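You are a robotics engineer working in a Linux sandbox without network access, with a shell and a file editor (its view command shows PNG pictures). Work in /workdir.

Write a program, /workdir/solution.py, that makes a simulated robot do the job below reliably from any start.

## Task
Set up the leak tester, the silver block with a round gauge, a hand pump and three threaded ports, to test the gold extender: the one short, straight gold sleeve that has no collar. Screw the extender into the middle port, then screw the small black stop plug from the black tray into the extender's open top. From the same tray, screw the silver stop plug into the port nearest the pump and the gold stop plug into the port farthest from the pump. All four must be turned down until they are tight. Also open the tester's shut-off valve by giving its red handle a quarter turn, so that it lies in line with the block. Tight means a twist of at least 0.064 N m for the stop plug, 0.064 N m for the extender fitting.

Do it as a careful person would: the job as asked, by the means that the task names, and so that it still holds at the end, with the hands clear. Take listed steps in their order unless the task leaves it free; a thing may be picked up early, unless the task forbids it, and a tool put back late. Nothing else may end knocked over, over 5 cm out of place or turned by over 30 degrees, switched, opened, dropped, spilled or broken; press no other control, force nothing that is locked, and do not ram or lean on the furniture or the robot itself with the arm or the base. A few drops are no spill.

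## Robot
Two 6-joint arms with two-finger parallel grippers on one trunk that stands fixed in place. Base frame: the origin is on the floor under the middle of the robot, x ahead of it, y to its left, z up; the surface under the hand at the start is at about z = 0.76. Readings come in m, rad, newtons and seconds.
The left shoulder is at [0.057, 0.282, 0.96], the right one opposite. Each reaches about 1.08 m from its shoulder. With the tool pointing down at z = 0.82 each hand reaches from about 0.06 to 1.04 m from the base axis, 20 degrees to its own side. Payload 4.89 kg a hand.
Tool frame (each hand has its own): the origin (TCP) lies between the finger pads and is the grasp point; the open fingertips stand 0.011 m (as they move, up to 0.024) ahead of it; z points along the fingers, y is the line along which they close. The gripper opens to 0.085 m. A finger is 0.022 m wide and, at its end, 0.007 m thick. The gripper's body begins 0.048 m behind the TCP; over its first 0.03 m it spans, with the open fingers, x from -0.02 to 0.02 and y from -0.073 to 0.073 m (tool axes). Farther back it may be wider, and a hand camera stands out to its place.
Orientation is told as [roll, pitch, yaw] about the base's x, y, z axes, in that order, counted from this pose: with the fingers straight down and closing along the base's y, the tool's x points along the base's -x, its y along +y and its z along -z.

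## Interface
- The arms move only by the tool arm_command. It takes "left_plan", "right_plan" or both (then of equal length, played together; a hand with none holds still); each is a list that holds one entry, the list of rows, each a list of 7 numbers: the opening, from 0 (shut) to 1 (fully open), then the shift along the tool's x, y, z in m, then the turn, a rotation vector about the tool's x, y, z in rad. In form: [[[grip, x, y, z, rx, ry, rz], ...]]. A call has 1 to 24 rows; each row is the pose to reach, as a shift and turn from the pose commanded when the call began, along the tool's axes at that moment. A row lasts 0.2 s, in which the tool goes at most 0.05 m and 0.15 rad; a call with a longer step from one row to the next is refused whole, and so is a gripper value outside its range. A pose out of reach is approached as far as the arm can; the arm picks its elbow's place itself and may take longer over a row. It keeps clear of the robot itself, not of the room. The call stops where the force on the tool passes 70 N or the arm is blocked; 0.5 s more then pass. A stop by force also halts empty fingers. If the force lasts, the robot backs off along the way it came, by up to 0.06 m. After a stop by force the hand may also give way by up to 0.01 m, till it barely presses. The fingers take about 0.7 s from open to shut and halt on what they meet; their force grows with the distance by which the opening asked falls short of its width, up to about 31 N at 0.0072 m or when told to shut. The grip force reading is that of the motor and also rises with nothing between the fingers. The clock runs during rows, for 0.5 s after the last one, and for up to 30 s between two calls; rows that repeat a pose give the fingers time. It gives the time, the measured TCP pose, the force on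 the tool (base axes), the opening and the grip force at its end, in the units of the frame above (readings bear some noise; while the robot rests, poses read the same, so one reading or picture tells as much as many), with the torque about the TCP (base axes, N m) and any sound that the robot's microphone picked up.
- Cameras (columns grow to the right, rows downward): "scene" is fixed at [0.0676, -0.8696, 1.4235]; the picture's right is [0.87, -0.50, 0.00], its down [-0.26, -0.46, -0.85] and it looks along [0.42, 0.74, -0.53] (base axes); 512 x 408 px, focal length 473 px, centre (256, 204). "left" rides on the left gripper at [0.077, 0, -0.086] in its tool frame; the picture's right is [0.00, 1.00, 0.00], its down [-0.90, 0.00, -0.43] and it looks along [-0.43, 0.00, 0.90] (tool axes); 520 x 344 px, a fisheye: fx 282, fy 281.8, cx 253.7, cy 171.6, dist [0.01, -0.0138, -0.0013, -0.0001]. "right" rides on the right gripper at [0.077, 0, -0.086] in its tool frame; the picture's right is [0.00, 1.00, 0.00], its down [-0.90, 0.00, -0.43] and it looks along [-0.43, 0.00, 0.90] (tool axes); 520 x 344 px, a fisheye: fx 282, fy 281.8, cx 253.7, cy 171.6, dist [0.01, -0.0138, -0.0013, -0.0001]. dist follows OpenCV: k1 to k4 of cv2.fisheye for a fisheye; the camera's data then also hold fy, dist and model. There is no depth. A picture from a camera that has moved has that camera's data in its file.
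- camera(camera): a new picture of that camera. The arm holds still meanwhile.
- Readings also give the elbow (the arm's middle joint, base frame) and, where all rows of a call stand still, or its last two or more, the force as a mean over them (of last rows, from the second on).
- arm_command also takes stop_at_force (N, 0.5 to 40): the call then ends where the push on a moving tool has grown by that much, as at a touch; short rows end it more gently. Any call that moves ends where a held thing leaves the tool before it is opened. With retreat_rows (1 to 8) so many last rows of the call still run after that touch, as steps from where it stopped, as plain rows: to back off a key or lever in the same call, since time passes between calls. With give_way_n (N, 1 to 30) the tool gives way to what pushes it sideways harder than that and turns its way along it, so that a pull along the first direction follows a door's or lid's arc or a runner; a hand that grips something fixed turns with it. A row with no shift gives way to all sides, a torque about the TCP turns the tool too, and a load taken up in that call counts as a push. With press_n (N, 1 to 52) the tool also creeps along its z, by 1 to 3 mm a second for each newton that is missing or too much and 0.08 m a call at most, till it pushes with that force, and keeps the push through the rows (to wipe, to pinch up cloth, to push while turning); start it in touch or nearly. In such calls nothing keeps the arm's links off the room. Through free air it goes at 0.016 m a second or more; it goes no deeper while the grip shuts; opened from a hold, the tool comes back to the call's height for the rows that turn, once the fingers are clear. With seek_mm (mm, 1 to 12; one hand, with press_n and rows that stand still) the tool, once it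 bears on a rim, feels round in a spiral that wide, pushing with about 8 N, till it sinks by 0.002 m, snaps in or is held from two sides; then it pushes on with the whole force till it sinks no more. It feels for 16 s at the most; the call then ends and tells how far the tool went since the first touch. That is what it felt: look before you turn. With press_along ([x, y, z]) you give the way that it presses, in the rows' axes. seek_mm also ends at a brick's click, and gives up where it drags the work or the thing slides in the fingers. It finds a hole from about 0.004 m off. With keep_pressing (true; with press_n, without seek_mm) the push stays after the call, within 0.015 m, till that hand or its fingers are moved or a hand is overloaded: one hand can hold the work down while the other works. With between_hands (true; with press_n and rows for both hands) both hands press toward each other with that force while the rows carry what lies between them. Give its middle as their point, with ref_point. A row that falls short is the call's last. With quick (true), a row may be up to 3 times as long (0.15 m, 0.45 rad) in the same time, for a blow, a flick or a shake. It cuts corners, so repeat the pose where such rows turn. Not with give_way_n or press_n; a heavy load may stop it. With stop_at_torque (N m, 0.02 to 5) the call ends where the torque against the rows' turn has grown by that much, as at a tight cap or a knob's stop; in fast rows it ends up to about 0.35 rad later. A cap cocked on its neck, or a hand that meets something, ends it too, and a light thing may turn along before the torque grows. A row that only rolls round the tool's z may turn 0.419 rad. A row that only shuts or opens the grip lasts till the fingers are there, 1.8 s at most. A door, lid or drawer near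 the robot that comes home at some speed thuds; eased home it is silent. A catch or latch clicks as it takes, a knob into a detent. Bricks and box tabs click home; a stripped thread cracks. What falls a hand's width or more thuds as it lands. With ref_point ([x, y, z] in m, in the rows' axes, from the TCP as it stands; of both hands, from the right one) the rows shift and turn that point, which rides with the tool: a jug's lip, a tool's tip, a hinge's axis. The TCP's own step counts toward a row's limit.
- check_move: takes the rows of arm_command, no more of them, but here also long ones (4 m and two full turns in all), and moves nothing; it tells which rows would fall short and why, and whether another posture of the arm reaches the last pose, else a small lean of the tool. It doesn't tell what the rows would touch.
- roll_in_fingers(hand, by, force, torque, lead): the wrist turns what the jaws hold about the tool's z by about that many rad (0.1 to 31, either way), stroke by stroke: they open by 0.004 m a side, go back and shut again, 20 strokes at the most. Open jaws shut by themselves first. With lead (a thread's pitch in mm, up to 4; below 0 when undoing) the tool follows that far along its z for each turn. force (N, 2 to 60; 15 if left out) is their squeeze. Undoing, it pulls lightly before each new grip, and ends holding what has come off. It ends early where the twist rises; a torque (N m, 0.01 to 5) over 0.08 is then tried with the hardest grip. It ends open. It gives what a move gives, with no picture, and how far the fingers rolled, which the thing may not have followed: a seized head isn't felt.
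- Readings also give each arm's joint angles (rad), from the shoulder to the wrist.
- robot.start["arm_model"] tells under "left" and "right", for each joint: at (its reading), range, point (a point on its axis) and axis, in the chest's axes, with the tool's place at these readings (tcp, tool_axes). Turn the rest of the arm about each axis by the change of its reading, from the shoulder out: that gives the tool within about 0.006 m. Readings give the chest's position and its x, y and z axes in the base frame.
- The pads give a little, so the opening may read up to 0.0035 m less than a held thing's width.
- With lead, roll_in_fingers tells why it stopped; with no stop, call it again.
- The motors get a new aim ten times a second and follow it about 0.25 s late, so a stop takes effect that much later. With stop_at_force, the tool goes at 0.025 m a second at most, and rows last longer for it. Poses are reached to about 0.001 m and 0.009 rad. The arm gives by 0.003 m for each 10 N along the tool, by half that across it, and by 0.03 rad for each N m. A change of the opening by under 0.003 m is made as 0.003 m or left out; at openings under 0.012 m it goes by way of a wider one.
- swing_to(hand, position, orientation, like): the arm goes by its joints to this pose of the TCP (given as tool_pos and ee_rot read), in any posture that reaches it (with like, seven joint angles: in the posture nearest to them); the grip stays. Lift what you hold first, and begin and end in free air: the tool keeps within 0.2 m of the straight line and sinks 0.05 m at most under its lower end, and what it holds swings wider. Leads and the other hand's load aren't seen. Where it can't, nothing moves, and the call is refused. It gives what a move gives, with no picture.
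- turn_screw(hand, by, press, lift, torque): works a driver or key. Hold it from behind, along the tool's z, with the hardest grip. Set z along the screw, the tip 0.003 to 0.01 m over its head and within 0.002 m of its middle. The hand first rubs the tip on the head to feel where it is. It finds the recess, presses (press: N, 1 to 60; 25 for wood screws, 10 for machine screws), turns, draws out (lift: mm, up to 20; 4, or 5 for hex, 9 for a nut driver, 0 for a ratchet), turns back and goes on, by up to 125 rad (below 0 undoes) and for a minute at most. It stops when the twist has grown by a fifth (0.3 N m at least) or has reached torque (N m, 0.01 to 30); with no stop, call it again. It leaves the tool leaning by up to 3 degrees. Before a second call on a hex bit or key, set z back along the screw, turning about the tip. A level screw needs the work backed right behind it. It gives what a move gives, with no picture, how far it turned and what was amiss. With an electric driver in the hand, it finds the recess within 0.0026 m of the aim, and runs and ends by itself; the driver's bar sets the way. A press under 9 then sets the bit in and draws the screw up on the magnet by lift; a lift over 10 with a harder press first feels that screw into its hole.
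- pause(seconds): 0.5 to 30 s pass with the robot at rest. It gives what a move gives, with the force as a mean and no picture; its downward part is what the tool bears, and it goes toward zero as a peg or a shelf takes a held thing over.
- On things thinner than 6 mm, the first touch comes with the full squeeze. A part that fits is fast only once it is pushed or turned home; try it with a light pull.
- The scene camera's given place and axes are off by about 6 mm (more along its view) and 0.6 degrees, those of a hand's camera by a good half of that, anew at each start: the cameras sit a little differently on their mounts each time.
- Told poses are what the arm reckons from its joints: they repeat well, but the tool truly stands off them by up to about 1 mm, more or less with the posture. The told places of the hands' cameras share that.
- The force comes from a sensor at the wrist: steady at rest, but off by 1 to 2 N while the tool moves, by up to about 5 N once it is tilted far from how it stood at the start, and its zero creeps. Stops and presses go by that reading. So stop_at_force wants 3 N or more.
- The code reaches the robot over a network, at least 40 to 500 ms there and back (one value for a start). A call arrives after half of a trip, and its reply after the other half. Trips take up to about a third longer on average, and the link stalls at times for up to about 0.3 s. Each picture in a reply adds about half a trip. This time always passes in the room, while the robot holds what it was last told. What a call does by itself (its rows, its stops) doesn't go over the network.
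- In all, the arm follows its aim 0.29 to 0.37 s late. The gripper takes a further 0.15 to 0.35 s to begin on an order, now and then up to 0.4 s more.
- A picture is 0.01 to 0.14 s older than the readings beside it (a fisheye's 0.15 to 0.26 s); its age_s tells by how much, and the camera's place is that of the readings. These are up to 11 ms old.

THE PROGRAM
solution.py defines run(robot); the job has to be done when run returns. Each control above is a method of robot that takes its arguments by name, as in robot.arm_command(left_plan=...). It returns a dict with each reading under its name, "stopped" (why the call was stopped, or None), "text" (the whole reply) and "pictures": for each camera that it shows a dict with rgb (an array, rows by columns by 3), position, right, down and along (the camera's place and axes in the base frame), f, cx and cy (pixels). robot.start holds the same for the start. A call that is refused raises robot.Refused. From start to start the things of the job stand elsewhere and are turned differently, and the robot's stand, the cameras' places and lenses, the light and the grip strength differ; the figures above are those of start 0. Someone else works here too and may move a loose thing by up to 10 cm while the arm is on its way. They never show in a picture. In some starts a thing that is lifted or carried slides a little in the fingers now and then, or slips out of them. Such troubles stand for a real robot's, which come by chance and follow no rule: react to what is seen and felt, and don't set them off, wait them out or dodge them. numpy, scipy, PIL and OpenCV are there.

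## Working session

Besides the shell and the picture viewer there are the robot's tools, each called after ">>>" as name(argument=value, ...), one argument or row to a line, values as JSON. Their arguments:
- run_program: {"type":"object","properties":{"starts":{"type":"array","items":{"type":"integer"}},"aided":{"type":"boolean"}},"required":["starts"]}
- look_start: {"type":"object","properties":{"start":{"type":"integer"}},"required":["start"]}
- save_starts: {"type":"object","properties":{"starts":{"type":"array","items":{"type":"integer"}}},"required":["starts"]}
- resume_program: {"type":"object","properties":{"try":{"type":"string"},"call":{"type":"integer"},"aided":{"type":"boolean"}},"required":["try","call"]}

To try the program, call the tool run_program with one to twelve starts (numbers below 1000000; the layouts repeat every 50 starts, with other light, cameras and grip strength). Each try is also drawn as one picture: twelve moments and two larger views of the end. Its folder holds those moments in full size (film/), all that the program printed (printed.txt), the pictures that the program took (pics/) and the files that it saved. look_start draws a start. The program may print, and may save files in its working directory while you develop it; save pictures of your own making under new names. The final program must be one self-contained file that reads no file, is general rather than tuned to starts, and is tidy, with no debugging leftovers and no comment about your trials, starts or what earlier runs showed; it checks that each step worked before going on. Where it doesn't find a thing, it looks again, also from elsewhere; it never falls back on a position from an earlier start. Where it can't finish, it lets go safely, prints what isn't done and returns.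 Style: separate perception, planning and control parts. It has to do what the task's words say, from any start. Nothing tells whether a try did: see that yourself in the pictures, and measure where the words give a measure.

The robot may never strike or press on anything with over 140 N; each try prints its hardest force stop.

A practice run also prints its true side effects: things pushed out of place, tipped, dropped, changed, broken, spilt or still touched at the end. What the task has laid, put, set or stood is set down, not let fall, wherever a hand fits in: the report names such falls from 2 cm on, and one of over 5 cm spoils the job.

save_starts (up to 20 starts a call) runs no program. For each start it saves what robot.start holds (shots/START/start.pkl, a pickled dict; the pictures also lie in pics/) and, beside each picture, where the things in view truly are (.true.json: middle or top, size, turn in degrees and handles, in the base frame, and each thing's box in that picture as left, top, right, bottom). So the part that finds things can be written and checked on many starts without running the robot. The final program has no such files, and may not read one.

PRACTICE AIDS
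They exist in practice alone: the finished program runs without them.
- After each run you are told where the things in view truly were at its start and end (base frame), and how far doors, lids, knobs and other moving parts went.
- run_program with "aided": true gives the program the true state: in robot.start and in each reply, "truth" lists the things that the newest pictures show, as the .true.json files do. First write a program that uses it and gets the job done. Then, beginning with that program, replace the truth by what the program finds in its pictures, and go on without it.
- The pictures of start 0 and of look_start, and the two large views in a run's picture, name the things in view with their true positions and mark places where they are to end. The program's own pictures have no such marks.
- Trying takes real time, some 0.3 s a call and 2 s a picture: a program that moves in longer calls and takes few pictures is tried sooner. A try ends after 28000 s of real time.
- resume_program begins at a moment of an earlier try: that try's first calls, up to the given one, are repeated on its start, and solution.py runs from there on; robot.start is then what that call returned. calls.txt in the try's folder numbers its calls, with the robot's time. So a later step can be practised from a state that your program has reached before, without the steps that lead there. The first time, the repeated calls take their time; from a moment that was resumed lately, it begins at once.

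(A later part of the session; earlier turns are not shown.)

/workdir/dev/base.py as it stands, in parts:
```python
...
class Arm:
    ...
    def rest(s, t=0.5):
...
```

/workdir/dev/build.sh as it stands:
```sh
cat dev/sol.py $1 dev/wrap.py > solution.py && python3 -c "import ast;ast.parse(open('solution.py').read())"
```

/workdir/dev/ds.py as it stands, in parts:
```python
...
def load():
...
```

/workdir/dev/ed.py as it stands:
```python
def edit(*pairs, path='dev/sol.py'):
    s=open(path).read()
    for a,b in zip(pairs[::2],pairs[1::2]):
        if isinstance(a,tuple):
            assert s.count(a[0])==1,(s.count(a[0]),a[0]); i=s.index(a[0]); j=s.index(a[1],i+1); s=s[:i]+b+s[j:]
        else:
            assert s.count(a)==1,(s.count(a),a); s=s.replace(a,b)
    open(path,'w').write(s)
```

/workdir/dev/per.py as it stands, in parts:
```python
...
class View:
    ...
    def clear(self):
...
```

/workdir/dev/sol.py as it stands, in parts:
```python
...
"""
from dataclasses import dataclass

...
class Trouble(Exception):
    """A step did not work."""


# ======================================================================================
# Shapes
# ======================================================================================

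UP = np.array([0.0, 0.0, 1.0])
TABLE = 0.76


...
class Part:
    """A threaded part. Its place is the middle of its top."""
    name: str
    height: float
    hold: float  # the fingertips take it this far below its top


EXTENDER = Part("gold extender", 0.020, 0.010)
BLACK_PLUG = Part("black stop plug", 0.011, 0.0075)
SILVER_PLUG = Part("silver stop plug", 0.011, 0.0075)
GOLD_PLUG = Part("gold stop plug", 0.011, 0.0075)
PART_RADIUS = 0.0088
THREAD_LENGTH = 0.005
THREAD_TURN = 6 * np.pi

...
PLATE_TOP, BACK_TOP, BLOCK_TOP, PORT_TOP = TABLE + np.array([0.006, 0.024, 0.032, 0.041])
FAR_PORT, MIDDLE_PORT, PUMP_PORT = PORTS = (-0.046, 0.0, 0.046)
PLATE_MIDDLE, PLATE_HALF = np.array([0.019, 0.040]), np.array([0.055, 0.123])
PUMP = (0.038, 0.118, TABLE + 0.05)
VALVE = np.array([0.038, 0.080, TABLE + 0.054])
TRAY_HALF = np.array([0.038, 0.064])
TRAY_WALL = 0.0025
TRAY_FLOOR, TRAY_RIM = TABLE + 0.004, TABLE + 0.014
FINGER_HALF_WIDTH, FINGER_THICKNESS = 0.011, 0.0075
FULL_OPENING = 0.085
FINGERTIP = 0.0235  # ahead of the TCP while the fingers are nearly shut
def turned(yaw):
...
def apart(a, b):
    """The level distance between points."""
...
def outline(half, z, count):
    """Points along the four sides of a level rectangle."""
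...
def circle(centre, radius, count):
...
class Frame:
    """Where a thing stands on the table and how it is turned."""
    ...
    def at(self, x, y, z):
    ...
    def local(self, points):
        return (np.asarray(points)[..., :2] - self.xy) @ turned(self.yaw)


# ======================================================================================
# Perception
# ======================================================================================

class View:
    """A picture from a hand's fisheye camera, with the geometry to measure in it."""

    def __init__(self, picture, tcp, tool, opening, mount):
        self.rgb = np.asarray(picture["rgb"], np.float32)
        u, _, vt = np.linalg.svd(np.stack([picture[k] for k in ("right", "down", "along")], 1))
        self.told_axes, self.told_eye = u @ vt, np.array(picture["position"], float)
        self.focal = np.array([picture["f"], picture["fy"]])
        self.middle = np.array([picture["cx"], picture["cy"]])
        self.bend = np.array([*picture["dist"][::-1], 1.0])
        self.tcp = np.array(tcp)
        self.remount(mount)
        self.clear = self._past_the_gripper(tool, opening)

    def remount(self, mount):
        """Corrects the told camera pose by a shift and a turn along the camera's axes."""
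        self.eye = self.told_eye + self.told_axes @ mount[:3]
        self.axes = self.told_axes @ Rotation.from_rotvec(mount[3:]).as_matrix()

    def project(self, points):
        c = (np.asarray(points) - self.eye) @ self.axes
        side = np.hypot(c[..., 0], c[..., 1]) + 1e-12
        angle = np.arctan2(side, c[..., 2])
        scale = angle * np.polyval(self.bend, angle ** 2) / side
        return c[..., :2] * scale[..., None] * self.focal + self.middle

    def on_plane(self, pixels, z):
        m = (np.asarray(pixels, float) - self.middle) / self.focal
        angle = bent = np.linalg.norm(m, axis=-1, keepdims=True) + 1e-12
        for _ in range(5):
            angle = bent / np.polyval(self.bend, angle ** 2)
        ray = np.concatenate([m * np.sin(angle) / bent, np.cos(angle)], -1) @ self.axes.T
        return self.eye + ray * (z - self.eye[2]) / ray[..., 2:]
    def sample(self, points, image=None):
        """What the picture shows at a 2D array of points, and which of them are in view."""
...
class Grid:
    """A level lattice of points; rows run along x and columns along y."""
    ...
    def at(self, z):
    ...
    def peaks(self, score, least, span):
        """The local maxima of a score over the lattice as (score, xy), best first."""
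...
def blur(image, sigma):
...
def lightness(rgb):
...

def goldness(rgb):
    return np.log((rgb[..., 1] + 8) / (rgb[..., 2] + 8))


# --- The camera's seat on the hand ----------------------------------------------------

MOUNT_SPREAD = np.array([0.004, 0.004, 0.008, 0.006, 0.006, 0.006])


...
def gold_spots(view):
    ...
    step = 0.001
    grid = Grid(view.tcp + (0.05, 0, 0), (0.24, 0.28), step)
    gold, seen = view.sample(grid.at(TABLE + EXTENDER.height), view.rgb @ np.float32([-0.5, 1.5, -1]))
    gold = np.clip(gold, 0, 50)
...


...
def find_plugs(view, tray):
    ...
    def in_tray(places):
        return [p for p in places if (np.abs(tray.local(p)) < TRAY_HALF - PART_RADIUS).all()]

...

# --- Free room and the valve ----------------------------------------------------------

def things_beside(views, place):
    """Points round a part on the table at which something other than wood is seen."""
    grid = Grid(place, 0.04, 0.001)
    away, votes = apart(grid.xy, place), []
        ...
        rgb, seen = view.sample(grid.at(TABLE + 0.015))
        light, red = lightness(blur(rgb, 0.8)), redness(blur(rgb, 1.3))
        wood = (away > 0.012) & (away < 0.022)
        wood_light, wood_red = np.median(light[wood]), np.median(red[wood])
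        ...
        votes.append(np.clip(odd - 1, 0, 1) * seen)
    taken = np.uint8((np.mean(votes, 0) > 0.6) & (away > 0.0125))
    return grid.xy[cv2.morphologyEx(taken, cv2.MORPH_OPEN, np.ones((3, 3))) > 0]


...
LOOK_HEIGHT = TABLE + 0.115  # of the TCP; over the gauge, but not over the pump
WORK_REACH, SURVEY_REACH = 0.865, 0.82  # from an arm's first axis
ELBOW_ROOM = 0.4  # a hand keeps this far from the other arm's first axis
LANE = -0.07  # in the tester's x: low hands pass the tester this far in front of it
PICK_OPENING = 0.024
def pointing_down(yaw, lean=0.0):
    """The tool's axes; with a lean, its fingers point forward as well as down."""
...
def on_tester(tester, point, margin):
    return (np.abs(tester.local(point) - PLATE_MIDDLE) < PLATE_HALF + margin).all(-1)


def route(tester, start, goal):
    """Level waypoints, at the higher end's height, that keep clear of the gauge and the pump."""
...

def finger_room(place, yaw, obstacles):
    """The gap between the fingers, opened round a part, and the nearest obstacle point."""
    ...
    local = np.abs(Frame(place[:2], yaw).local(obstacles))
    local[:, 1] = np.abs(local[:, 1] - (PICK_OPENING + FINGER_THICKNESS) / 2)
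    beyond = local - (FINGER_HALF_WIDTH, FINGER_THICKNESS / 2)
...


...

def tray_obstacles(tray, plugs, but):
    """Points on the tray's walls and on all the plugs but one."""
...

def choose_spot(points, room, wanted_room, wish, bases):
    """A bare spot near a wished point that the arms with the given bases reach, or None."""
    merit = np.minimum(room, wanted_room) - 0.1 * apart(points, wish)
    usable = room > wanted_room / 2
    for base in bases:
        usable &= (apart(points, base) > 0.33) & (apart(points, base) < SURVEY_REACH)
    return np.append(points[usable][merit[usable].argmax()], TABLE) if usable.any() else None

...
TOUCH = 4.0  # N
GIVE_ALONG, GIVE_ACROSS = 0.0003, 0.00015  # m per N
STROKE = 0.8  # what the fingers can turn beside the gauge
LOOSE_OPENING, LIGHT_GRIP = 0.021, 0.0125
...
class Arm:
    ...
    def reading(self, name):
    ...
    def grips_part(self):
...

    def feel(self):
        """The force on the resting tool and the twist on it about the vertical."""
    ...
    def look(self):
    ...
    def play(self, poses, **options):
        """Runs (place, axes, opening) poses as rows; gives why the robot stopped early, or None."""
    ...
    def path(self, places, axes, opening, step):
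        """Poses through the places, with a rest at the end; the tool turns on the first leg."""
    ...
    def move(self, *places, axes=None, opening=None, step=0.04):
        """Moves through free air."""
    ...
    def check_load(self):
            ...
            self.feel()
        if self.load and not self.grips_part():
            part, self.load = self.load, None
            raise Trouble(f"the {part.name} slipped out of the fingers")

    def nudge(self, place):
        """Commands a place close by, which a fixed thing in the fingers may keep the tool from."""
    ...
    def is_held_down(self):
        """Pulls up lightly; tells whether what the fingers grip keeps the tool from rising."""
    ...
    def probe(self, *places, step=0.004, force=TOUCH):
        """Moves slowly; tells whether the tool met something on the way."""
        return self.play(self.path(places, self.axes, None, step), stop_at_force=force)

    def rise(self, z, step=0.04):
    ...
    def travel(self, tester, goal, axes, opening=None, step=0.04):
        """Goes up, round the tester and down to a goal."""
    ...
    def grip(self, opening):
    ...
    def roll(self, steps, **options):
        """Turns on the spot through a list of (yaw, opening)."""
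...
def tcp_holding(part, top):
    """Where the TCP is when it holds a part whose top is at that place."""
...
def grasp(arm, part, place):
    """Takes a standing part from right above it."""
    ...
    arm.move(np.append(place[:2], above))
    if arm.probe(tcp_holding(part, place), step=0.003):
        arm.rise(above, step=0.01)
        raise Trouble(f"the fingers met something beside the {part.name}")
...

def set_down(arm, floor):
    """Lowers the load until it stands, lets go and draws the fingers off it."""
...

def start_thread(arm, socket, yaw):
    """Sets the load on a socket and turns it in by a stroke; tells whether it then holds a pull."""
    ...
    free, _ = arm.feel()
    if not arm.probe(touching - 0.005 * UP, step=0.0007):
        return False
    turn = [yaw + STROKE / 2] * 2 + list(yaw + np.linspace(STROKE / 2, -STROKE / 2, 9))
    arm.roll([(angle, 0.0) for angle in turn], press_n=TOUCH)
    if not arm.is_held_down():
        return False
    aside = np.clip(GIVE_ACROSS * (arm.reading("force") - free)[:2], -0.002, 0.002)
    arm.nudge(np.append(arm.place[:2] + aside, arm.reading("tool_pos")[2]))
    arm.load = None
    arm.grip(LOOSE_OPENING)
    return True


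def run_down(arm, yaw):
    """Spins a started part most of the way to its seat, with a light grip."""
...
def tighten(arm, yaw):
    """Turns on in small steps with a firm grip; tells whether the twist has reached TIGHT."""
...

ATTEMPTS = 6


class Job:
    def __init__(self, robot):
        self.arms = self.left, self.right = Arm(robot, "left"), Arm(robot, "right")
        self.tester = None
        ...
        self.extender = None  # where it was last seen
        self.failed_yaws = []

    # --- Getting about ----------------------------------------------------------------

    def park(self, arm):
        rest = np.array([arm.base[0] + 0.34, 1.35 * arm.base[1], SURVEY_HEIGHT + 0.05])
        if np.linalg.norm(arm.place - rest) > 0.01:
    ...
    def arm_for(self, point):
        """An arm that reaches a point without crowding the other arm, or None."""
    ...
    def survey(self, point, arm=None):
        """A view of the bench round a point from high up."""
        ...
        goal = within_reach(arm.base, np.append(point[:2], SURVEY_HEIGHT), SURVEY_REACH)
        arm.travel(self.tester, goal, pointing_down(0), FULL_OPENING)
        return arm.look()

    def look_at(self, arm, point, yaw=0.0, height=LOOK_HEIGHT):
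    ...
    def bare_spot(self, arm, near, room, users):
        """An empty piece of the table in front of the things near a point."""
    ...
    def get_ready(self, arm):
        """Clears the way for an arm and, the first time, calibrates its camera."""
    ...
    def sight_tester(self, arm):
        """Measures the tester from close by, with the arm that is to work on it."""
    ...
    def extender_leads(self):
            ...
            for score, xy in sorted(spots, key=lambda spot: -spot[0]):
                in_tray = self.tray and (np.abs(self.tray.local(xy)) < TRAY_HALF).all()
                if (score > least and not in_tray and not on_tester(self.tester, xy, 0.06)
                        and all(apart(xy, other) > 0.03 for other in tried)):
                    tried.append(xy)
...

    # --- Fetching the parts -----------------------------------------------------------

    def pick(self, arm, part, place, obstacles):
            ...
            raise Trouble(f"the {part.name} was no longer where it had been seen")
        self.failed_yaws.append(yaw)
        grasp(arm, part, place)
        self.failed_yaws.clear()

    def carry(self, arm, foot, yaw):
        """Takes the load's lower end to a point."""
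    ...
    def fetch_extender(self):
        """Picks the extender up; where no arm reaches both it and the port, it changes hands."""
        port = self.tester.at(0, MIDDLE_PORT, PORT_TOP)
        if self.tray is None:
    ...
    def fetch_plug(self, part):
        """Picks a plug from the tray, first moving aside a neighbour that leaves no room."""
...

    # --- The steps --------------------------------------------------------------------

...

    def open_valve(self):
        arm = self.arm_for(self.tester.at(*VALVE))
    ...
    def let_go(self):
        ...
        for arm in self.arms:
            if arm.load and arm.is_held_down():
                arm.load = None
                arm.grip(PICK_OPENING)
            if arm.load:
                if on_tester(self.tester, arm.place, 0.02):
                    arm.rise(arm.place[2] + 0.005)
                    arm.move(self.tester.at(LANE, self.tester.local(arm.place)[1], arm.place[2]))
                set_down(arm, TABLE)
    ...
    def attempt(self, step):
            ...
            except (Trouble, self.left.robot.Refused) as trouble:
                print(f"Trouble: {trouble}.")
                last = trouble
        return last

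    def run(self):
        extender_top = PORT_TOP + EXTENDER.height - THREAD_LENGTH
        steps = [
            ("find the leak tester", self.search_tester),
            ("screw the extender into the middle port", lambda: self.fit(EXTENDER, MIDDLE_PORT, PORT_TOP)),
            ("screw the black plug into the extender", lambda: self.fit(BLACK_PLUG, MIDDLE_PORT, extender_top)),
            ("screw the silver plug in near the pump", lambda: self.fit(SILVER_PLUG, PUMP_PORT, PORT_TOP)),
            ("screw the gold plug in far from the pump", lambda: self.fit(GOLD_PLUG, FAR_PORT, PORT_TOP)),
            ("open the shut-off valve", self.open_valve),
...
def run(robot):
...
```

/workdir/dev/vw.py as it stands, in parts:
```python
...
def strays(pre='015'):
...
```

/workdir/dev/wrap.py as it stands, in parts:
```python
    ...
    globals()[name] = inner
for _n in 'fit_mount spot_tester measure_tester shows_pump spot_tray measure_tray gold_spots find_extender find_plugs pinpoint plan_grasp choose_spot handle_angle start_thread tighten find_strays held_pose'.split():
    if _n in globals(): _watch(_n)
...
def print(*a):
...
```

View /workdir/v/m.png

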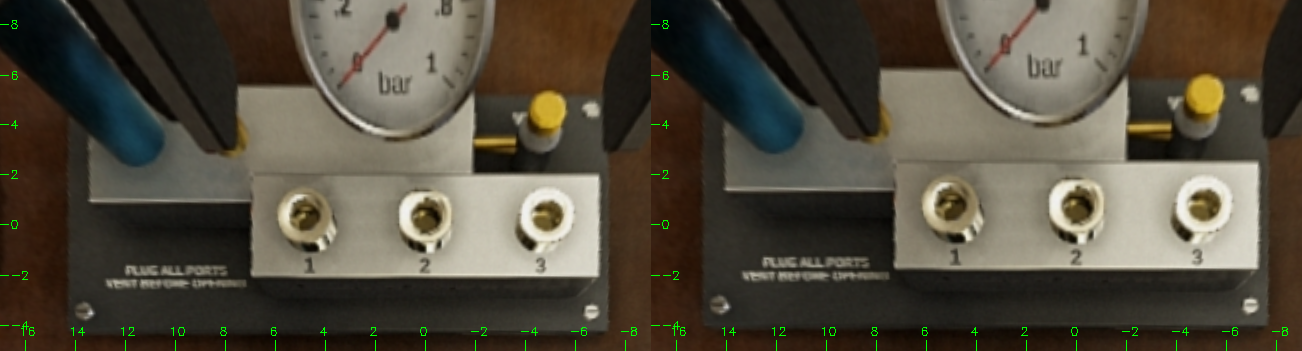

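```bash
cd /workdir && python3 - <<'E'
import sys; sys.path.insert(0,'dev')
from ed import edit
edit(
'''    """A step did not work."""
''','''    """A step did not work."""


class Slip(Trouble):
    """A part has left the fingers near a place."""

    def __init__(self, part, place):
        super().__init__(f"the {part.name} slipped out of the fingers")
        self.part, self.place = part, place
''',
('''    name: str
    height: float''','THREAD_LENGTH = '),
'''    name: str
    colour: str
    height: float
    bore: float  # the radius of the hole in its top
    hold: float  # the fingertips take it this far below its top


EXTENDER = Part("gold extender", "gold", 0.020, 0.0055, 0.010)
BLACK_PLUG, SILVER_PLUG, GOLD_PLUG = (Part(f"{colour} stop plug", colour, 0.011, 0.0028, 0.0075)
                                      for colour in ("black", "silver", "gold"))
PART_RADIUS, THREAD_RADIUS = 0.0088, 0.006
''',
'''PUMP = (0.038''','''BLOCK_HALF = np.array([0.02, 0.07])
EXTENDER_TOP = PORT_TOP + EXTENDER.height - THREAD_LENGTH
TALL_THINGS = ((0.0, 0.0, 0.009), (0.044, 0.0, 0.027), (0.038, 0.118, 0.019))  # x, y, radius
PUMP = (0.038''',
'''        return (np.asarray(points)[..., :2] - self.xy) @ turned(self.yaw)
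''','''        return (np.asarray(points)[..., :2] - self.xy) @ turned(self.yaw)

    def covers(self, points, half, middle=0.0):
        return (np.abs(self.local(points) - middle) < half).all(-1)


@dataclass
class Pose:
    """How a loose part rests on a floor: its top is tilted toward a heading."""
    part: Part
    xy: np.ndarray
    floor: float
    tilt: float
    heading: float

    @property
    def axis(self):
        return np.append(np.sin(self.tilt) * turned(self.heading)[:, 0], np.cos(self.tilt))

    @property
    def middle(self):
        half = self.part.height / 2
        rims = ((PART_RADIUS, half), (PART_RADIUS, THREAD_LENGTH - half), (THREAD_RADIUS, -half))
        height = max(r * np.sin(self.tilt) - s * np.cos(self.tilt) for r, s in rims)
        return np.append(self.xy, self.floor + height)

    @property
    def head(self):
        """The middle of its wide portion."""
        return self.middle + self.axis * THREAD_LENGTH / 2

    @property
    def top(self):
        return self.middle + self.axis * self.part.height / 2

    @property
    def on_its_side(self):
        return np.sin(self.tilt) > 0.1
''',
'''        return [p for p in places if (np.abs(tray.local(p)) < TRAY_HALF - PART_RADIUS).all()]''',
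'''        return [p for p in places if tray.covers(p, TRAY_HALF - PART_RADIUS)]''',
'''    return (np.abs(tester.local(point) - PLATE_MIDDLE) < PLATE_HALF + margin).all(-1)''',
'''    return tester.covers(point, PLATE_HALF + margin, PLATE_MIDDLE)


def in_work_area(tester, point):
    """Whether a low hand can go there, away from the tall things at the back of the bench."""
    x, y = tester.local(point)
    return x < (0.28 if y < -0.16 else 0.03)''',
'''                in_tray = self.tray and (np.abs(self.tray.local(xy)) < TRAY_HALF).all()
                if (score > least and not in_tray and not on_tester(self.tester, xy, 0.06)
''','''                known = on_tester(self.tester, xy, 0.06) or self.tray and self.tray.covers(xy, TRAY_HALF)
                if (score > least and not known and in_work_area(self.tester, xy)
''',
'''def goldness(rgb):
    return np.log((rgb[..., 1] + 8) / (rgb[..., 2] + 8))
''','''def goldness(rgb):
    return np.log((rgb[..., 1] + 8) / (rgb[..., 2] + 8))


def yellow(rgb):
    """High on gold and near zero on both grey and wood."""
    return rgb @ np.float32([-0.5, 1.5, -1])
''',
'view.rgb @ np.float32([-0.5, 1.5, -1]))','yellow(view.rgb))',
'''# --- Free room and the valve''','''# --- Parts that have gone astray ------------------------------------------------------

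def changed_spots(before, after):
    """The pixels at which two views from the same place differ, the clearest first."""
    grid = Grid(after.tcp + (0.03, 0, 0), (0.22, 0.26), 0.001)
    (old, seen_old), (new, seen_new) = (view.sample(grid.at(TABLE)) for view in (before, after))
    old, new = (np.log(blur(rgb, 1.0) + 15) for rgb in (old, new))
    seen = cv2.erode(np.uint8(seen_old & seen_new), np.ones((5, 5))) > 0
    new -= np.median((new - old)[seen], 0)
    change = np.maximum(new - cv2.dilate(old, np.ones((3, 3))), cv2.erode(old, np.ones((3, 3))) - new)
    share = blur(np.clip((change.max(-1) - 0.05) / 0.2, 0, 1) * seen, 4)
    return [after.project(np.append(xy, TABLE)) for _, xy in grid.peaks(share, 0.6, 21)]


def visible_edges(pose, sight, step):
    """Points, from a part's middle, on its edges as seen from a direction; and the edges' ways."""
    axis, top = pose.axis, pose.part.height / 2
    neck = THREAD_LENGTH - top
    a = np.cross(axis, sight) / np.linalg.norm(np.cross(axis, sight))
    b = np.cross(axis, a)
    barrels = ((PART_RADIUS, neck, top), (THREAD_RADIUS, -top, neck))
    points, ways = [], []
    for radius, level in [(pose.part.bore, top)] + [(r, end) for r, *ends in barrels for end in ends]:
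        angles = np.arange(0, 2 * np.pi, step / radius)[:, None]
        points.append(level * axis + radius * (np.cos(angles) * a + np.sin(angles) * b))
        ways.append(np.cos(angles) * b - np.sin(angles) * a)
    for radius, low, high in barrels:
        spine = np.arange(low, high, step)[:, None] * axis
        points += [spine + radius * a, spine - radius * a]
        ways += [np.broadcast_to(axis, spine.shape)] * 2
    points, ways = np.vstack(points), np.vstack(ways)
    rays = points[:, None] + np.arange(0.0005, 0.02, 0.0005)[:, None] * sight
    level, radius = rays @ axis, np.hypot(rays @ a, rays @ b)
    girth = np.where(level > neck, PART_RADIUS, THREAD_RADIUS)
    hidden = (np.minimum(top - np.abs(level), girth - radius) > 0.0001).any(1)
    return points[~hidden], ways[~hidden]


def edge_field(view, points, step):
    """The edges in a top view, as complex numbers with twice the angle of the way they run."""
    rgb, seen = view.sample(points)
    gx, gy = np.gradient(np.log(blur(rgb, 1.0) + 10), step * 1000, axis=(0, 1))
    doubled = -(gx + 1j * gy) ** 2
    return seen * doubled.mean(-1) / (np.abs(doubled).mean(-1) + 0.06 ** 2)


def edge_kernel(view, pose, step):
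    """The edge field that a resting part gives in a top view, and the length of its edges."""
    sight = (view.eye - pose.middle) / np.linalg.norm(view.eye - pose.middle)
    points, ways = ((p - sight * p[:, 2:] / sight[2])[:, :2] for p in visible_edges(pose, sight, step / 2))
    cells, ways = np.round(points / step).astype(int), ways @ (1, 1j) * step / 2
    reach = np.abs(cells).max()
    kernel = np.zeros((2 * reach + 1,) * 2, complex)
    np.add.at(kernel, tuple(cells.T + reach), ways ** 2 / (np.abs(ways) + 1e-12))
    return kernel, np.abs(ways).sum()


def find_pose(views, part, near, slack):
    """The (score, Pose) in which a part near a point of a floor best explains the edges seen."""
    step, margin, usual_length = 0.0004, 50, 0.1
    grid, found = Grid(near, slack + margin * step, step), []
    inner = np.s_[margin:-margin, margin:-margin]
    for tilt in np.radians((0, 90, 180) if part is EXTENDER else (0, 55, 90, 180)):
        pose = Pose(part, near[:2], near[2], tilt, 0.0)
        fields = [edge_field(view, grid.at(pose.middle[2]), step) for view in views]
        for heading in np.radians(np.arange(0, 360, 10) if pose.on_its_side else [0]):
            pose = replace(pose, heading=heading)
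            kernels, lengths = zip(*(edge_kernel(view, pose, step) for view in views))
            match = np.mean([cv2.filter2D(f.real, -1, k.real) + cv2.filter2D(f.imag, -1, k.imag)
                             for f, k in zip(fields, kernels)], 0)[inner]
            found.append((match.max() / np.sqrt(np.mean(lengths) * usual_length),
                          replace(pose, xy=grid.xy[inner].reshape(-1, 2)[match.argmax()])))
    return max(found, key=lambda entry: entry[0])


def has_its_colour(views, pose):
    rings = np.array([circle(pose.middle, radius, 24) for radius in (0.002, 0.004, 0.006, 0.008)])
    rgb = np.array([view.sample(rings)[0] for view in views])
    bench = np.mean([np.median(lightness(view.rgb)[view.clear > 0]) for view in views])
    bright = np.percentile(lightness(rgb), 80) > bench + 0.25
    tint = np.percentile(yellow(rgb) / (rgb.mean(-1) + 30), 80)
    return {"black": np.median(lightness(rgb)) < bench + 0.2,
            "silver": bright and tint < 0.26,
            "gold": bright and tint > 0.2}[pose.part.colour]


# --- Free room and the valve''',
'from dataclasses import dataclass','from dataclasses import dataclass, replace',
('def things_beside(views, place):','        light, red = lightness(blur(rgb, 0.8))'),
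'''def things_beside(views, place, size=0.0125):
    """Points round a part of that radius, at its height, at which something else is seen."""
    grid = Grid(place, 0.04, 0.001)
    away, votes = apart(grid.xy, place), []
    for view in views:
        rgb, seen = view.sample(grid.at(place[2]))
''',
'(away > 0.012) & (away < 0.022)','(away > size) & (away < size + 0.01)',
'(away > 0.0125))','(away > size))',
'things_beside(views, place)\n','things_beside(views, place - 0.005 * UP)\n',
'def finger_room(place, yaw, obstacles):','def finger_room(place, yaw, obstacles, opening=PICK_OPENING):',
'local[:, 1] - (PICK_OPENING + FINGER_THICKNESS) / 2)','local[:, 1] - (opening + FINGER_THICKNESS) / 2)',
'''def tray_obstacles(tray''','''def plan_stray_grasp(tester, pose, obstacles, failed):
    """The (point, yaw, opening) at which to take a stray part from above, best across its axis."""
    opening = PICK_OPENING + 0.004 * (pose.part is EXTENDER and pose.on_its_side)

    def merit(choice):
        point, yaw = choice
        hand, askew = Frame(point[:2], yaw), pose.on_its_side * (yaw - pose.heading)
        clashes = sum(hand.covers(tester.at(x, y, 0), (0.018 + r, 0.06 + r)) for x, y, r in TALL_THINGS)
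        clashes += sum(abs(np.sin(yaw - other)) < 0.3 for other in failed)
        return (min(finger_room(point, yaw, obstacles, opening), 0.003) - 0.01 * clashes
                - 0.002 * (abs(np.sin(askew)) + abs(np.sin(2 * askew)))
                - 0.1 * apart(point, pose.xy) - 0.0002 * abs(yaw))

    choices = [(Frame(pose.xy, yaw).at(aside, 0, pose.floor), yaw)
               for yaw in np.radians(np.arange(-90, 91, 5)) for aside in np.linspace(-0.006, 0.006, 5)]
    return (*max(choices, key=merit), opening)


def resting_places(tester, tray, socket, view, pixel):
    """The points of the surfaces on which a small thing seen at a pixel may rest."""
    surfaces = [(tester, PLATE_HALF, PLATE_MIDDLE, PLATE_TOP), (tester, BLOCK_HALF, 0.0, BLOCK_TOP),
                (Frame(socket[:2], 0.0), 0.003, 0.0, socket[2])]
    if tray:
        surfaces.append((tray, TRAY_HALF, 0.0, TRAY_FLOOR))

    def foot(z):
        return np.append(view.on_plane(pixel, z + 0.009)[:2], z)

    places = [foot(z) for frame, half, middle, z in surfaces if frame.covers(foot(z), half + 0.005, middle)]
    if not any(frame.covers(foot(TABLE), half - 0.005, middle) for frame, half, middle, _ in surfaces):
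        places.append(foot(TABLE))
    return [place for place in places if in_work_area(tester, place)]


def fixed_obstacles(tester, tray, floor):
    """Points on the edges of the tester and the tray that stand higher than a floor."""
    points = [tester.at(*np.add(p, (*PLATE_MIDDLE, 0))) for p in outline(PLATE_HALF, PLATE_TOP, 100)]
    points += [tester.at(*p) for p in outline(BLOCK_HALF, BLOCK_TOP, 60)]
    points += [p for y in PORTS for p in circle(tester.at(0, y, PORT_TOP), 0.0105, 24)]
    if tray:
        points += [tray.at(*p) for wall in (0, TRAY_WALL) for p in outline(TRAY_HALF - wall, TRAY_RIM, 60)]
    return np.reshape([p[:2] for p in points if p[2] > floor + 0.001], (-1, 2))


def tray_obstacles(tray''',
('def choose_spot(','    return np.append(points[usable]'),
'''def choose_spot(points, room, wanted_room, wish, bases):
    """A bare spot near a wished point where the arms with the given bases can work, or None."""
    merit = np.minimum(room, wanted_room) - 0.1 * apart(points, wish)
    usable = room > wanted_room / 2
    for base in bases:
        usable &= (points[:, 0] > base[0] + BODY_ROOM) & (apart(points, base) < SURVEY_REACH - 0.04)
''',
'''ELBOW_ROOM = 0.4 ''','''BODY_ROOM = 0.3  # a hand that turns or leans keeps this far ahead of the arms' first axes
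ELBOW_ROOM = 0.4 ''',
'''    def feel(self):''','''    def grips_something(self):
        return 0.008 < self.reading("width") < 0.023

    def feel(self):''',
'''        if self.load and not self.grips_part():
            part, self.load = self.load, None
            raise Trouble(f"the {part.name} slipped out of the fingers")''',
'''        if self.load and not self.grips_something():
            part, self.load = self.load, None
            raise Slip(part, self.place)''',
'''        return self.play(self.path(places, self.axes, None, step), stop_at_force=force)
''','''        stopped = self.play(self.path(places, self.axes, None, step), stop_at_force=force)
        self.check_load()
        return stopped

    def ease_off(self):
        self.nudge(np.append(self.place[:2], self.reading("tool_pos")[2] + 0.0005))

    def touch_down(self, place):
        """Goes down until the tool or its load just touches, which is expected at about a place."""
        if self.probe(place + 0.003 * UP) or self.probe(place - 0.003 * UP, step=0.0007):
            self.ease_off()
''',
'''    if arm.probe(tcp_holding(part, place), step=0.003):
''','''    goal = tcp_holding(part, place)
    if arm.probe(goal, step=0.003) and arm.place[2] > goal[2] + 0.0015:
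''',
('def set_down(arm, floor):','def start_thread('),
'''def set_down(arm, floor, height=None):
    """Lowers the load onto a floor, which is then about that height under the TCP, and lets go."""
    height = height or FINGERTIP + arm.load.height - arm.load.hold
    arm.touch_down(np.append(arm.place[:2], floor + height))
    arm.load = None
    arm.grip(max(PICK_OPENING, arm.reading("width") + 0.006))
    arm.rise(arm.place[2] + 0.025, step=0.008)


def pinch(arm, part):
    """Shuts the fingers on a part that lies between them in any way."""
    opening = arm.opening
    arm.grip(0.0)
    if not arm.grips_something():
        arm.grip(opening)
        raise Trouble(f"the fingers missed the {part.name}")
    arm.load = part


def tip_up(arm, pose, yaw):
    """Takes a fallen part with the hand leaning forward and sets it down leaning back.

    That stands a part up whose thread points forward, and lays an upturned one on its side.
    """
    lean, turn = 0.35, min(pose.tilt - 0.14, 1.45)
    before, after = pointing_down(yaw, lean), pointing_down(yaw, lean - turn)
    behind = 0.013 if pose.head[2] > pose.floor + 0.006 else 0.005
    corner = Frame(pose.head[:2], yaw).at(-behind, 0, pose.floor)
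    low = corner - before @ (FINGER_HALF_WIDTH, 0, FINGERTIP)
    arm.travel(None, low + 0.03 * UP, before, PICK_OPENING + 0.002)
    arm.touch_down(low)
    pinch(arm, pose.part)
    low = replace(pose, tilt=pose.tilt - turn).head - after @ before.T @ (pose.head - arm.place)
    low[2] = max(low[2], pose.floor - after[2] @ (-FINGER_HALF_WIDTH, 0, FINGERTIP))
    arm.rise(arm.place[2] + 0.012, step=0.006)
    arm.move(low + 0.014 * UP, axes=after)
    arm.touch_down(low)
    arm.load = None
    arm.grip(PICK_OPENING)
    arm.rise(arm.place[2] + 0.04, step=0.008)
    arm.move(arm.place, axes=pointing_down(yaw))


''',
# job
'''        self.failed_yaws = []
''','''        self.failed_yaws = []
        self.surveys = []  # every (arm, view) from high up
        self.strays = {}  # by Part: where it left the fingers, and the surveys from before
        self.handled = []  # places that have changed for a known reason
        self.started = {}  # by Part: the arm that has started its thread, and its place there
''',
'''        arm.travel(self.tester, goal, pointing_down(0), FULL_OPENING)
        return arm.look()''','''        arm.travel(self.tester, goal, pointing_down(0), FULL_OPENING)
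        self.surveys.append((arm, arm.look()))
        return self.surveys[-1][1]''',
'''    # --- Fetching the parts ---''','''    # --- Getting back a part that has gone astray -------------------------------------

    def note_stray(self, part, place):
        self.strays[part] = (place, list(self.surveys))

    def stray_leads(self, part):
        """For each fresh survey, the resting places of every spot that has changed since."""
        place, surveys = self.strays[part]
        stations = []
        for arm, before in sorted(surveys, key=lambda survey: apart(survey[1].tcp, place)):
            if apart(before.tcp, place) < 0.4 and all(apart(before.tcp, s) > 0.08 for s in stations):
                stations.append(before.tcp)
                after = self.survey(before.tcp, arm)
                before.remount(after.mount)
                yield [resting_places(self.tester, self.tray, self.socket(part), after, pixel)
                       for pixel in changed_spots(before, after)[:7]]

    def inspect(self, part, places, height=LOOK_HEIGHT):
        """Looks for a part from three sides; gives a Sighting for each place that may be it."""
        arm = self.arm_for(places[0])
        if arm is None:
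            return []
        self.get_ready(arm)
        x, y = self.tester.local(places[0])
        station = self.tester.at(min(x, -0.055) if on_tester(self.tester, places[0], 0.02) else x, y, 0)
        views = [self.look_at(arm, station, yaw, height) for yaw in np.sign(arm.base[1]) * np.array([1, 0, -1])]
        return [Sighting(score - 0.15 * sum(apart(pose.xy, p) < 0.012 for p in self.handled), arm, pose, views)
                for score, pose in (find_pose(views, part, place, 0.012) for place in places)
                if score > 0.33 and has_its_colour(views, pose)]

    def sight_stray(self, part):
        sightings, tried = [], []
        for leads in self.stray_leads(part):
            for places in filter(None, leads):
                if all(apart(places[0], other) > 0.008 for other in tried):
                    tried.append(places[0])
                    sightings += self.inspect(part, places)
                if any(sighting.merit > 0.6 for sighting in sightings):
                    break
            if any(sighting.merit > 0.46 for sighting in sightings):
                break
        if not sightings:
            raise Trouble(f"the {part.name} was not found again")
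        return max(sightings, key=lambda sighting: sighting.merit)

    def obstacles_round(self, sighting):
        pose = sighting.pose
        return np.vstack([things_beside(sighting.views, pose.middle, 0.015),
                          fixed_obstacles(self.tester, self.tray, pose.floor)])

    def lay_out(self, sighting, spot, heading):
        """Takes a stray part as it lies and lays it on a bare spot, turned toward a heading."""
        _, arm, pose, _ = sighting
        point, yaw, opening = plan_stray_grasp(self.tester, pose, self.obstacles_round(sighting),
                                               self.failed_yaws)
        arm.travel(self.tester, np.append(point[:2], LOOK_HEIGHT), pointing_down(yaw), opening)
        self.failed_yaws.append(yaw)
        self.handled.append(pose.xy)
        if arm.probe(point + (FINGERTIP + 0.002) * UP):
            arm.ease_off()
        pinch(arm, pose.part)
        self.failed_yaws.clear()
        height = arm.place[2] - pose.floor
        if pose.on_its_side:
            yaw = np.clip(np.angle(np.exp(1j * (yaw + heading - pose.heading))), -1.7, 1.7)
        over = np.append(spot[:2], max(TABLE + 0.03, pose.floor + 0.015) + height)
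        arm.rise(over[2], step=0.012)
        arm.travel(self.tester, over, arm.axes, step=0.025)
        arm.move(over, spot + (height + 0.008) * UP, axes=pointing_down(yaw), step=0.012)
        set_down(arm, TABLE, height)

    def recover(self, part):
        """Finds a stray part and stands it up within reach of its socket; gives its Sighting."""
        fitter, spot = self.arm_for(self.socket(part)), None
        sighting = self.sight_stray(part)
        for _ in range(ATTEMPTS):
            _, arm, pose, _ = sighting
            if pose.tilt == 0 and apart(self.socket(part), arm.base) < WORK_REACH:
                return sighting
            outward = np.sign(arm.base[1]) * np.pi / 2  # the hand has room to lean to its own side
            yaw = np.angle(-np.exp(1j * pose.heading)) if pose.on_its_side else outward
            if spot is not None and apart(pose.xy, spot) < 0.03 and pose.tilt and abs(yaw - outward) < 0.4:
                self.note_stray(part, pose.middle)
                tip_up(arm, pose, yaw)
                place = np.append(pose.xy, TABLE)
            else:
                near = pose.xy if arm is fitter else (pose.xy + self.tester.xy) / 2
                place = spot = self.bare_spot(arm, near, 0.08, [arm, fitter]) if spot is None else spot
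                self.note_stray(part, spot)
                self.lay_out(sighting, spot, -outward)
            there = [s for s in self.inspect(part, [place], TABLE + 0.065) if s.merit > 0.25]
            sighting = there[0] if there else self.sight_stray(part)
        raise Trouble(f"the {part.name} would not stand up")

    # --- Fetching the parts ---''',
'''        """Corrects the told camera pose by a shift and a turn along the camera's axes."""
''','''        """Corrects the told camera pose by a shift and a turn along the camera's axes."""
        self.mount = mount
''',
'''ATTEMPTS = 6
''','''ATTEMPTS = 6
SOCKETS = {EXTENDER: (MIDDLE_PORT, PORT_TOP), BLACK_PLUG: (MIDDLE_PORT, EXTENDER_TOP),
           SILVER_PLUG: (PUMP_PORT, PORT_TOP), GOLD_PLUG: (FAR_PORT, PORT_TOP)}

Sighting = namedtuple("Sighting", "merit arm pose views")
''',
'from dataclasses import','from collections import namedtuple\nfrom dataclasses import',
'''    # --- Getting about ---''','''    def socket(self, part):
        """The middle of the rim that a part is to be screwed down on."""
        return self.tester.at(0, *SOCKETS[part])

    # --- Getting about ---''',
'''        self.failed_yaws.append(yaw)
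        grasp(arm, part, place)''','''        self.failed_yaws.append(yaw)
        self.handled.append(place)
        grasp(arm, part, place)''',
'port = self.tester.at(0, MIDDLE_PORT, PORT_TOP)','port = self.socket(EXTENDER)',
('    # --- The steps ---','    def open_valve('),
'''    def fetch_stray(self, part):
        sighting = self.recover(part)
        if sighting.pose.floor < PORT_TOP:
            self.sight_tester(sighting.arm)
        self.pick(sighting.arm, part, sighting.pose.top, self.obstacles_round(sighting))
        return sighting.arm

    # --- The steps --------------------------------------------------------------------

    def insert(self, part):
        """Fetches a part, starts its thread and spins it most of the way down."""
        if part in self.strays:
            arm = self.fetch_stray(part)
        else:
            arm = self.fetch_extender() if part is EXTENDER else self.fetch_plug(part)
        socket, yaw = self.socket(part), self.tester.yaw
        if apart(arm.place, socket) > 0.004 or not arm.is_held_down():
            self.carry(arm, socket + 0.008 * UP, yaw + STROKE / 2)
            if not any(start_thread(arm, aim, yaw) for aim in [socket, *circle(socket, 0.002, 6)]):
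                raise Trouble(f"the thread of the {part.name} did not catch")
        arm.load = None
        arm.grip(LOOSE_OPENING)
        place = np.append(arm.place[:2], socket[2] + 0.0018 + FINGERTIP)
        self.started[part] = (arm, place)
        self.handled.append(socket)
        self.open_ports = [port for port in self.open_ports if port != SOCKETS[part][0]]
        arm.move(place, axes=pointing_down(yaw + STROKE / 2))
        run_down(arm, yaw)

    def fit(self, part):
        """Screws a part into its socket until it is tight."""
        if part not in self.started:
            self.insert(part)
        arm, place = self.started[part]
        arm.travel(self.tester, place, pointing_down(self.tester.yaw + STROKE / 2), LOOSE_OPENING, step=0.006)
        tight = tighten(arm, self.tester.yaw)
        arm.grip(PICK_OPENING + 0.002)
        arm.rise(LOOK_HEIGHT, step=0.012)
        if not tight:
            del self.started[part]
            self.note_stray(part, place)
            raise Trouble(f"the {part.name} did not come tight")

''',
'''    if not arm.probe(touching - 0.005 * UP, step=0.0007):
        return False
    turn = [yaw + STROKE / 2] * 2 + list(yaw + np.linspace(STROKE / 2, -STROKE / 2, 9))
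    arm.roll([(angle, 0.0) for angle in turn], press_n=TOUCH)
    if not arm.is_held_down():
        return False
    aside = np.clip(GIVE_ACROSS * (arm.reading("force") - free)[:2], -0.002, 0.002)
    arm.nudge(np.append(arm.place[:2] + aside, arm.reading("tool_pos")[2]))
    arm.load = None
    arm.grip(LOOSE_OPENING)
    return True
''','''    if arm.probe(touching - 0.005 * UP, step=0.0007):
        turn = [yaw + STROKE / 2] * 2 + list(yaw + np.linspace(STROKE / 2, -STROKE / 2, 9))
        arm.roll([(angle, 0.0) for angle in turn], press_n=TOUCH)
        if arm.is_held_down():
            aside = np.clip(GIVE_ACROSS * (arm.reading("force") - free)[:2], -0.002, 0.002)
            arm.nudge(np.append(arm.place[:2] + aside, arm.reading("tool_pos")[2]))
            return True
    arm.rise(arm.place[2] + 0.004)
    return False
''',
'''            if arm.load and arm.is_held_down():
''','''            if arm.load:
                self.note_stray(arm.load, arm.place)
            if arm.load and arm.is_held_down():
''',
'''                print(f"Trouble: {trouble}.")
''','''                print(f"Trouble: {trouble}.")
                if isinstance(trouble, Slip):
                    self.note_stray(trouble.part, trouble.place)
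''',
'''        extender_top = PORT_TOP + EXTENDER.height - THREAD_LENGTH
''','',
'self.fit(EXTENDER, MIDDLE_PORT, PORT_TOP)','self.fit(EXTENDER)',
'self.fit(BLACK_PLUG, MIDDLE_PORT, extender_top)','self.fit(BLACK_PLUG)',
'self.fit(SILVER_PLUG, PUMP_PORT, PORT_TOP)','self.fit(SILVER_PLUG)',
'self.fit(GOLD_PLUG, FAR_PORT, PORT_TOP)','self.fit(GOLD_PLUG)',
)
edit("find_strays held_pose","find_pose has_its_colour plan_stray_grasp resting_places",path='dev/wrap.py')
E
cat > dev/x_slip.py <<'E'


# ---- test rig: lets each part fall once, somewhere on its way, as a slip would ----
_carry, _dropped, _rng = Job.carry, set(), []
def _bad_carry(self, arm, foot, yaw):
    st = arm.robot.start
    if not _rng: _rng.append(np.random.default_rng(int(abs(st['left_tool_pos'][0]) * 1e4 + st['pictures']['left']['rgb'].sum() % 1000)))
    rng, part = _rng[0], arm.load
    if part in _dropped or (foot[2] < TRAY_RIM + .01 and rng.random() < .7): return _carry(self, arm, foot, yaw)
    _dropped.add(part)
    goal = tcp_holding(part, foot + part.height * UP)
    arm.rise(goal[2], step=0.012)
    poses = arm.path(route(self.tester, arm.place, goal), pointing_down(yaw), None, 0.02)
    arm.play(poses[:rng.integers(1, len(poses) - 1)])
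    tip = arm.place + arm.axes[:, 2] * FINGERTIP + 0.004 * UP
    axes = arm.axes @ Rotation.from_rotvec([0, rng.uniform(.3, .6), 0]).as_matrix()
    arm.play(arm.path([tip - axes[:, 2] * FINGERTIP], axes, None, .02))
    arm.grip(0.03); arm.load = None; arm.move(arm.place + .02 * UP, axes=pointing_down(0)); arm.grip(0.0); arm.load = part
    arm.check_load()
Job.carry = _bad_carry
E
sh dev/build.sh dev/x_slip.py
```

```text
(no output)
```

>>> run_program(
  starts=[2,13],
  aided=true,
)

```text
start 2: the program ran to its end; ended at 1533 s after 717 calls; force stops 0; side effects: none; picture: runs/017_start2/film.png
truly, at the start (base frame, m): second test port middle [0.495, 0.155, 0.796], turned -90.0 degrees; extender fitting middle [0.516, -0.246, 0.77], turned -122.0 degrees; first test port middle [0.495, 0.201, 0.796], turned -90.0 degrees; third test port middle [0.495, 0.109, 0.796], turned -90.0 degrees; shut-off valve middle [0.533, 0.235, 0.809], turned to 90.0 degrees (shut 0.0, open 90.0); reservoir cap middle [0.73, 0.445, 0.946], turned -90.0 degrees; bottle cap middle [0.79, 0.33, 0.943], turned -80.0 degrees; flow wheel middle [0.725, 0.545, 0.814], turned to 0.0 degrees (shut 0.0, open 360.0); air pump plunger middle [0.533, 0.273, 0.92], slid to -0.0 (shut 0.0, open 0.05); radiator fan middle [0.802, 0.6, 0.85], turned to 0.0 degrees (shut 0.0, open 360.0); radiator middle [0.525, 0.444, 0.778], turned -87.0 degrees; fan switch middle [0.684, 0.718, 0.834], turned to -24.0 degrees (shut -24.0, open 24.0); cleaning cloth middle [0.584, 0.603, 0.763], its own corners [[0.518, 0.669, 0.761], [0.518, 0.663, 0.763], [0.522, 0.664, 0.764], [0.525, 0.667, 0.766]], 26% lying open; bottle cap middle [0.77, 0.235, 0.943], turned -102.0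 degrees; elbow fitting swivel middle [0.554, -0.152, 0.769], turned to -0.0 degrees (shut 0.0, open 360.0); elbow fitting middle [0.569, -0.152, 0.77], turned -45.0 degrees
truly, at the end (base frame, m): second test port middle [0.495, 0.155, 0.796], turned -90.0 degrees; extender fitting middle [0.495, 0.155, 0.806], turned 23.0 degrees; first test port middle [0.495, 0.201, 0.796], turned -90.0 degrees; third test port middle [0.495, 0.109, 0.796], turned -90.0 degrees; shut-off valve middle [0.533, 0.235, 0.809], turned to -0.0 degrees (shut 0.0, open 90.0); zip bag middle [0.517, -0.542, 0.766], turned -91.0 degrees; zip bag middle [0.538, -0.58, 0.765], turned -90.0 degrees; zip bag middle [0.556, -0.559, 0.77], turned -94.0 degrees; zip bag middle [0.533, -0.606, 0.764], turned -90.0 degrees; fitting collar middle [0.503, -0.443, 0.776], turned -90.0 degrees; zip bag middle [0.537, -0.496, 0.764], turned -90.0 degrees; zip bag middle [0.557, -0.542, 0.766], turned -90.0 degrees; barbed fitting middle [0.503, -0.443, 0.771], turned -90.0 degrees; radiator middle [0.525, 0.444, 0.778], turned -87.0 degrees; used elbow fitting swivel middle [0.503, 0.706, 0.773], turned to -0.0 degrees (shut 0.0, open 360.0); fitting collar middle [0.495, -0.415, 0.774], turned -18.0 degrees
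truly, parts that move: shut-off valve turns from 0 (shut) to 90 (open) degrees: 90 at the start, -0 to 90 on the way, -0 at the end; flow wheel turns from 0 (shut) to 360 (open) degrees: 0 at the start, 0 to 0 on the way, 0 at the end; air pump plunger slides from 0 (shut) to 50 (open) mm: -0 at the start, -0 to -0 on the way, -0 at the end; radiator fan turns from 0 (shut) to 360 (open) degrees: 0 at the start, 0 to 0 on the way, 0 at the end; fan switch turns from -24 (shut) to 24 (open) degrees: -24 at the start, -24 to -24 on the way, -24 at the end; elbow fitting swivel turns from 0 (shut) to 360 (open) degrees: -0 at the start, -0 to -0 on the way, -0 at the end; vent button slides from 0 (shut) to 3 (open) mm: -0 at the start, -0 to -0 on the way, -0 at the end; used elbow fitting swivel turns from 0 (shut) to 360 (open) degrees: -0 at the start, -0 to -0 on the way, -0 at the end
[5] Done: find the leak tester.
[47] Trouble: the gold extender slipped out of the fingers.
[207] Done: screw the extender into the middle port.
[240] Trouble: the black stop plug slipped out of the fingers.
[373] Done: screw the black plug into the extender.
[388] Trouble: the silver stop plug slipped out of the fingers.
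[536] Done: screw the silver plug in near the pump.
[551] Trouble: the gold stop plug slipped out of the fingers.
[703] Done: screw the gold plug in far from the pump.
[715] Done: open the shut-off valve.

start 13: the program ran to its end; ended at 1422 s after 652 calls; force stops 0; side effects: none; picture: runs/017_start13/film.png
truly, at the start (base frame, m): second test port middle [0.495, 0.105, 0.796], turned -90.0 degrees; extender fitting middle [0.481, -0.262, 0.77], turned -105.0 degrees; first test port middle [0.495, 0.151, 0.796], turned -90.0 degrees; third test port middle [0.495, 0.059, 0.796], turned -90.0 degrees; shut-off valve middle [0.533, 0.185, 0.809], turned to 90.0 degrees (shut 0.0, open 90.0); air pump plunger middle [0.533, 0.223, 0.92], slid to -0.0 (shut 0.0, open 0.05); reservoir cap middle [0.73, 0.395, 0.946], turned -90.0 degrees; bottle cap middle [0.79, 0.28, 0.943], turned -80.0 degrees; bottle cap middle [0.77, 0.185, 0.943], turned -102.0 degrees; poly bag middle [0.583, -0.123, 0.772], turned -90.0 degrees; poly bag middle [0.569, -0.164, 0.772], turned -91.0 degrees; poly bag middle [0.519, -0.168, 0.77], turned -90.0 degrees; elbow fitting swivel middle [0.554, -0.202, 0.769], turned to -0.0 degrees (shut 0.0, open 360.0); elbow fitting middle [0.57, -0.202, 0.77], turned -45.0 degrees; poly bag middle [0.531, -0.118, 0.769], turned -90.0 degrees; elbow fitting middle [0.531, -0.205, 0.769], turned -90.0 degrees
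truly, at the end (base frame, m): second test port middle [0.495, 0.105, 0.796], turned -90.0 degrees; extender fitting middle [0.495, 0.105, 0.806], turned -22.0 degrees; first test port middle [0.495, 0.151, 0.796], turned -90.0 degrees; third test port middle [0.495, 0.059, 0.796], turned -90.0 degrees; shut-off valve middle [0.533, 0.185, 0.809], turned to 90.0 degrees (shut 0.0, open 90.0); fitting collar middle [0.503, -0.493, 0.776], turned -90.0 degrees; zip bag middle [0.517, -0.592, 0.766], turned -91.0 degrees; barbed fitting middle [0.503, -0.493, 0.771], turned -90.0 degrees; fitting collar middle [0.495, -0.465, 0.774], turned -18.0 degrees; zip bag middle [0.556, -0.609, 0.77], turned -94.0 degrees; zip bag middle [0.537, -0.546, 0.764], turned -90.0 degrees; zip bag middle [0.538, -0.63, 0.765], turned -90.0 degrees; fitting collar middle [0.52, -0.466, 0.774], turned 10.0 degrees; fitting collar middle [0.494, -0.437, 0.774], turned -16.0 degrees; zip bag middle [0.557, -0.591, 0.766], turned -90.0 degrees; fitting collar middle [0.518, -0.438, 0.774], turned 12.0 degrees
truly, parts that move: shut-off valve turns from 0 (shut) to 90 (open) degrees: 90 at the start, 90 to 90 on the way, 90 at the end; air pump plunger slides from 0 (shut) to 50 (open) mm: -0 at the start, -0 to -0 on the way, -0 at the end; elbow fitting swivel turns from 0 (shut) to 360 (open) degrees: -0 at the start, -0 to -0 on the way, -0 at the end; vent button slides from 0 (shut) to 3 (open) mm: -0 at the start, -0 to -0 on the way, -0 at the end; used elbow fitting swivel turns from 0 (shut) to 360 (open) degrees: -0 at the start, -0 to -0 on the way, -0 at the end; elbow fitting swivel turns from 0 (shut) to 360 (open) degrees: -0 at the start, -0 to -0 on the way, -0 at the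 end; elbow fitting swivel turns from 0 (shut) to 360 (open) degrees: -0 at the start, -0 to -0 on the way, -0 at the end; elbow fitting swivel turns from 0 (shut) to 360 (open) degrees: -0 at the start, -0 to -0 on the way, -0 at the end
[5] Done: find the leak tester.
[47] Trouble: the gold extender slipped out of the fingers.
[199] Done: screw the extender into the middle port.
[230] Trouble: the black stop plug slipped out of the fingers.
[302] Done: screw the black plug into the extender.
[317] Trouble: the silver stop plug slipped out of the fingers.
[346] Trouble: the fingers met something beside the silver stop plug.
[375] Trouble: the fingers met something beside the silver stop plug.
[457] Trouble: the fingers met something beside the silver stop plug.
[554] Trouble: the silver stop plug was no longer where it had been seen.
[647] Trouble: the fingers met something beside the silver stop plug.
[647] Not done: screw the silver plug in near the pump.
[647] Not done: screw the gold plug in far from the pump.
[647] Not done: open the shut-off valve.
```

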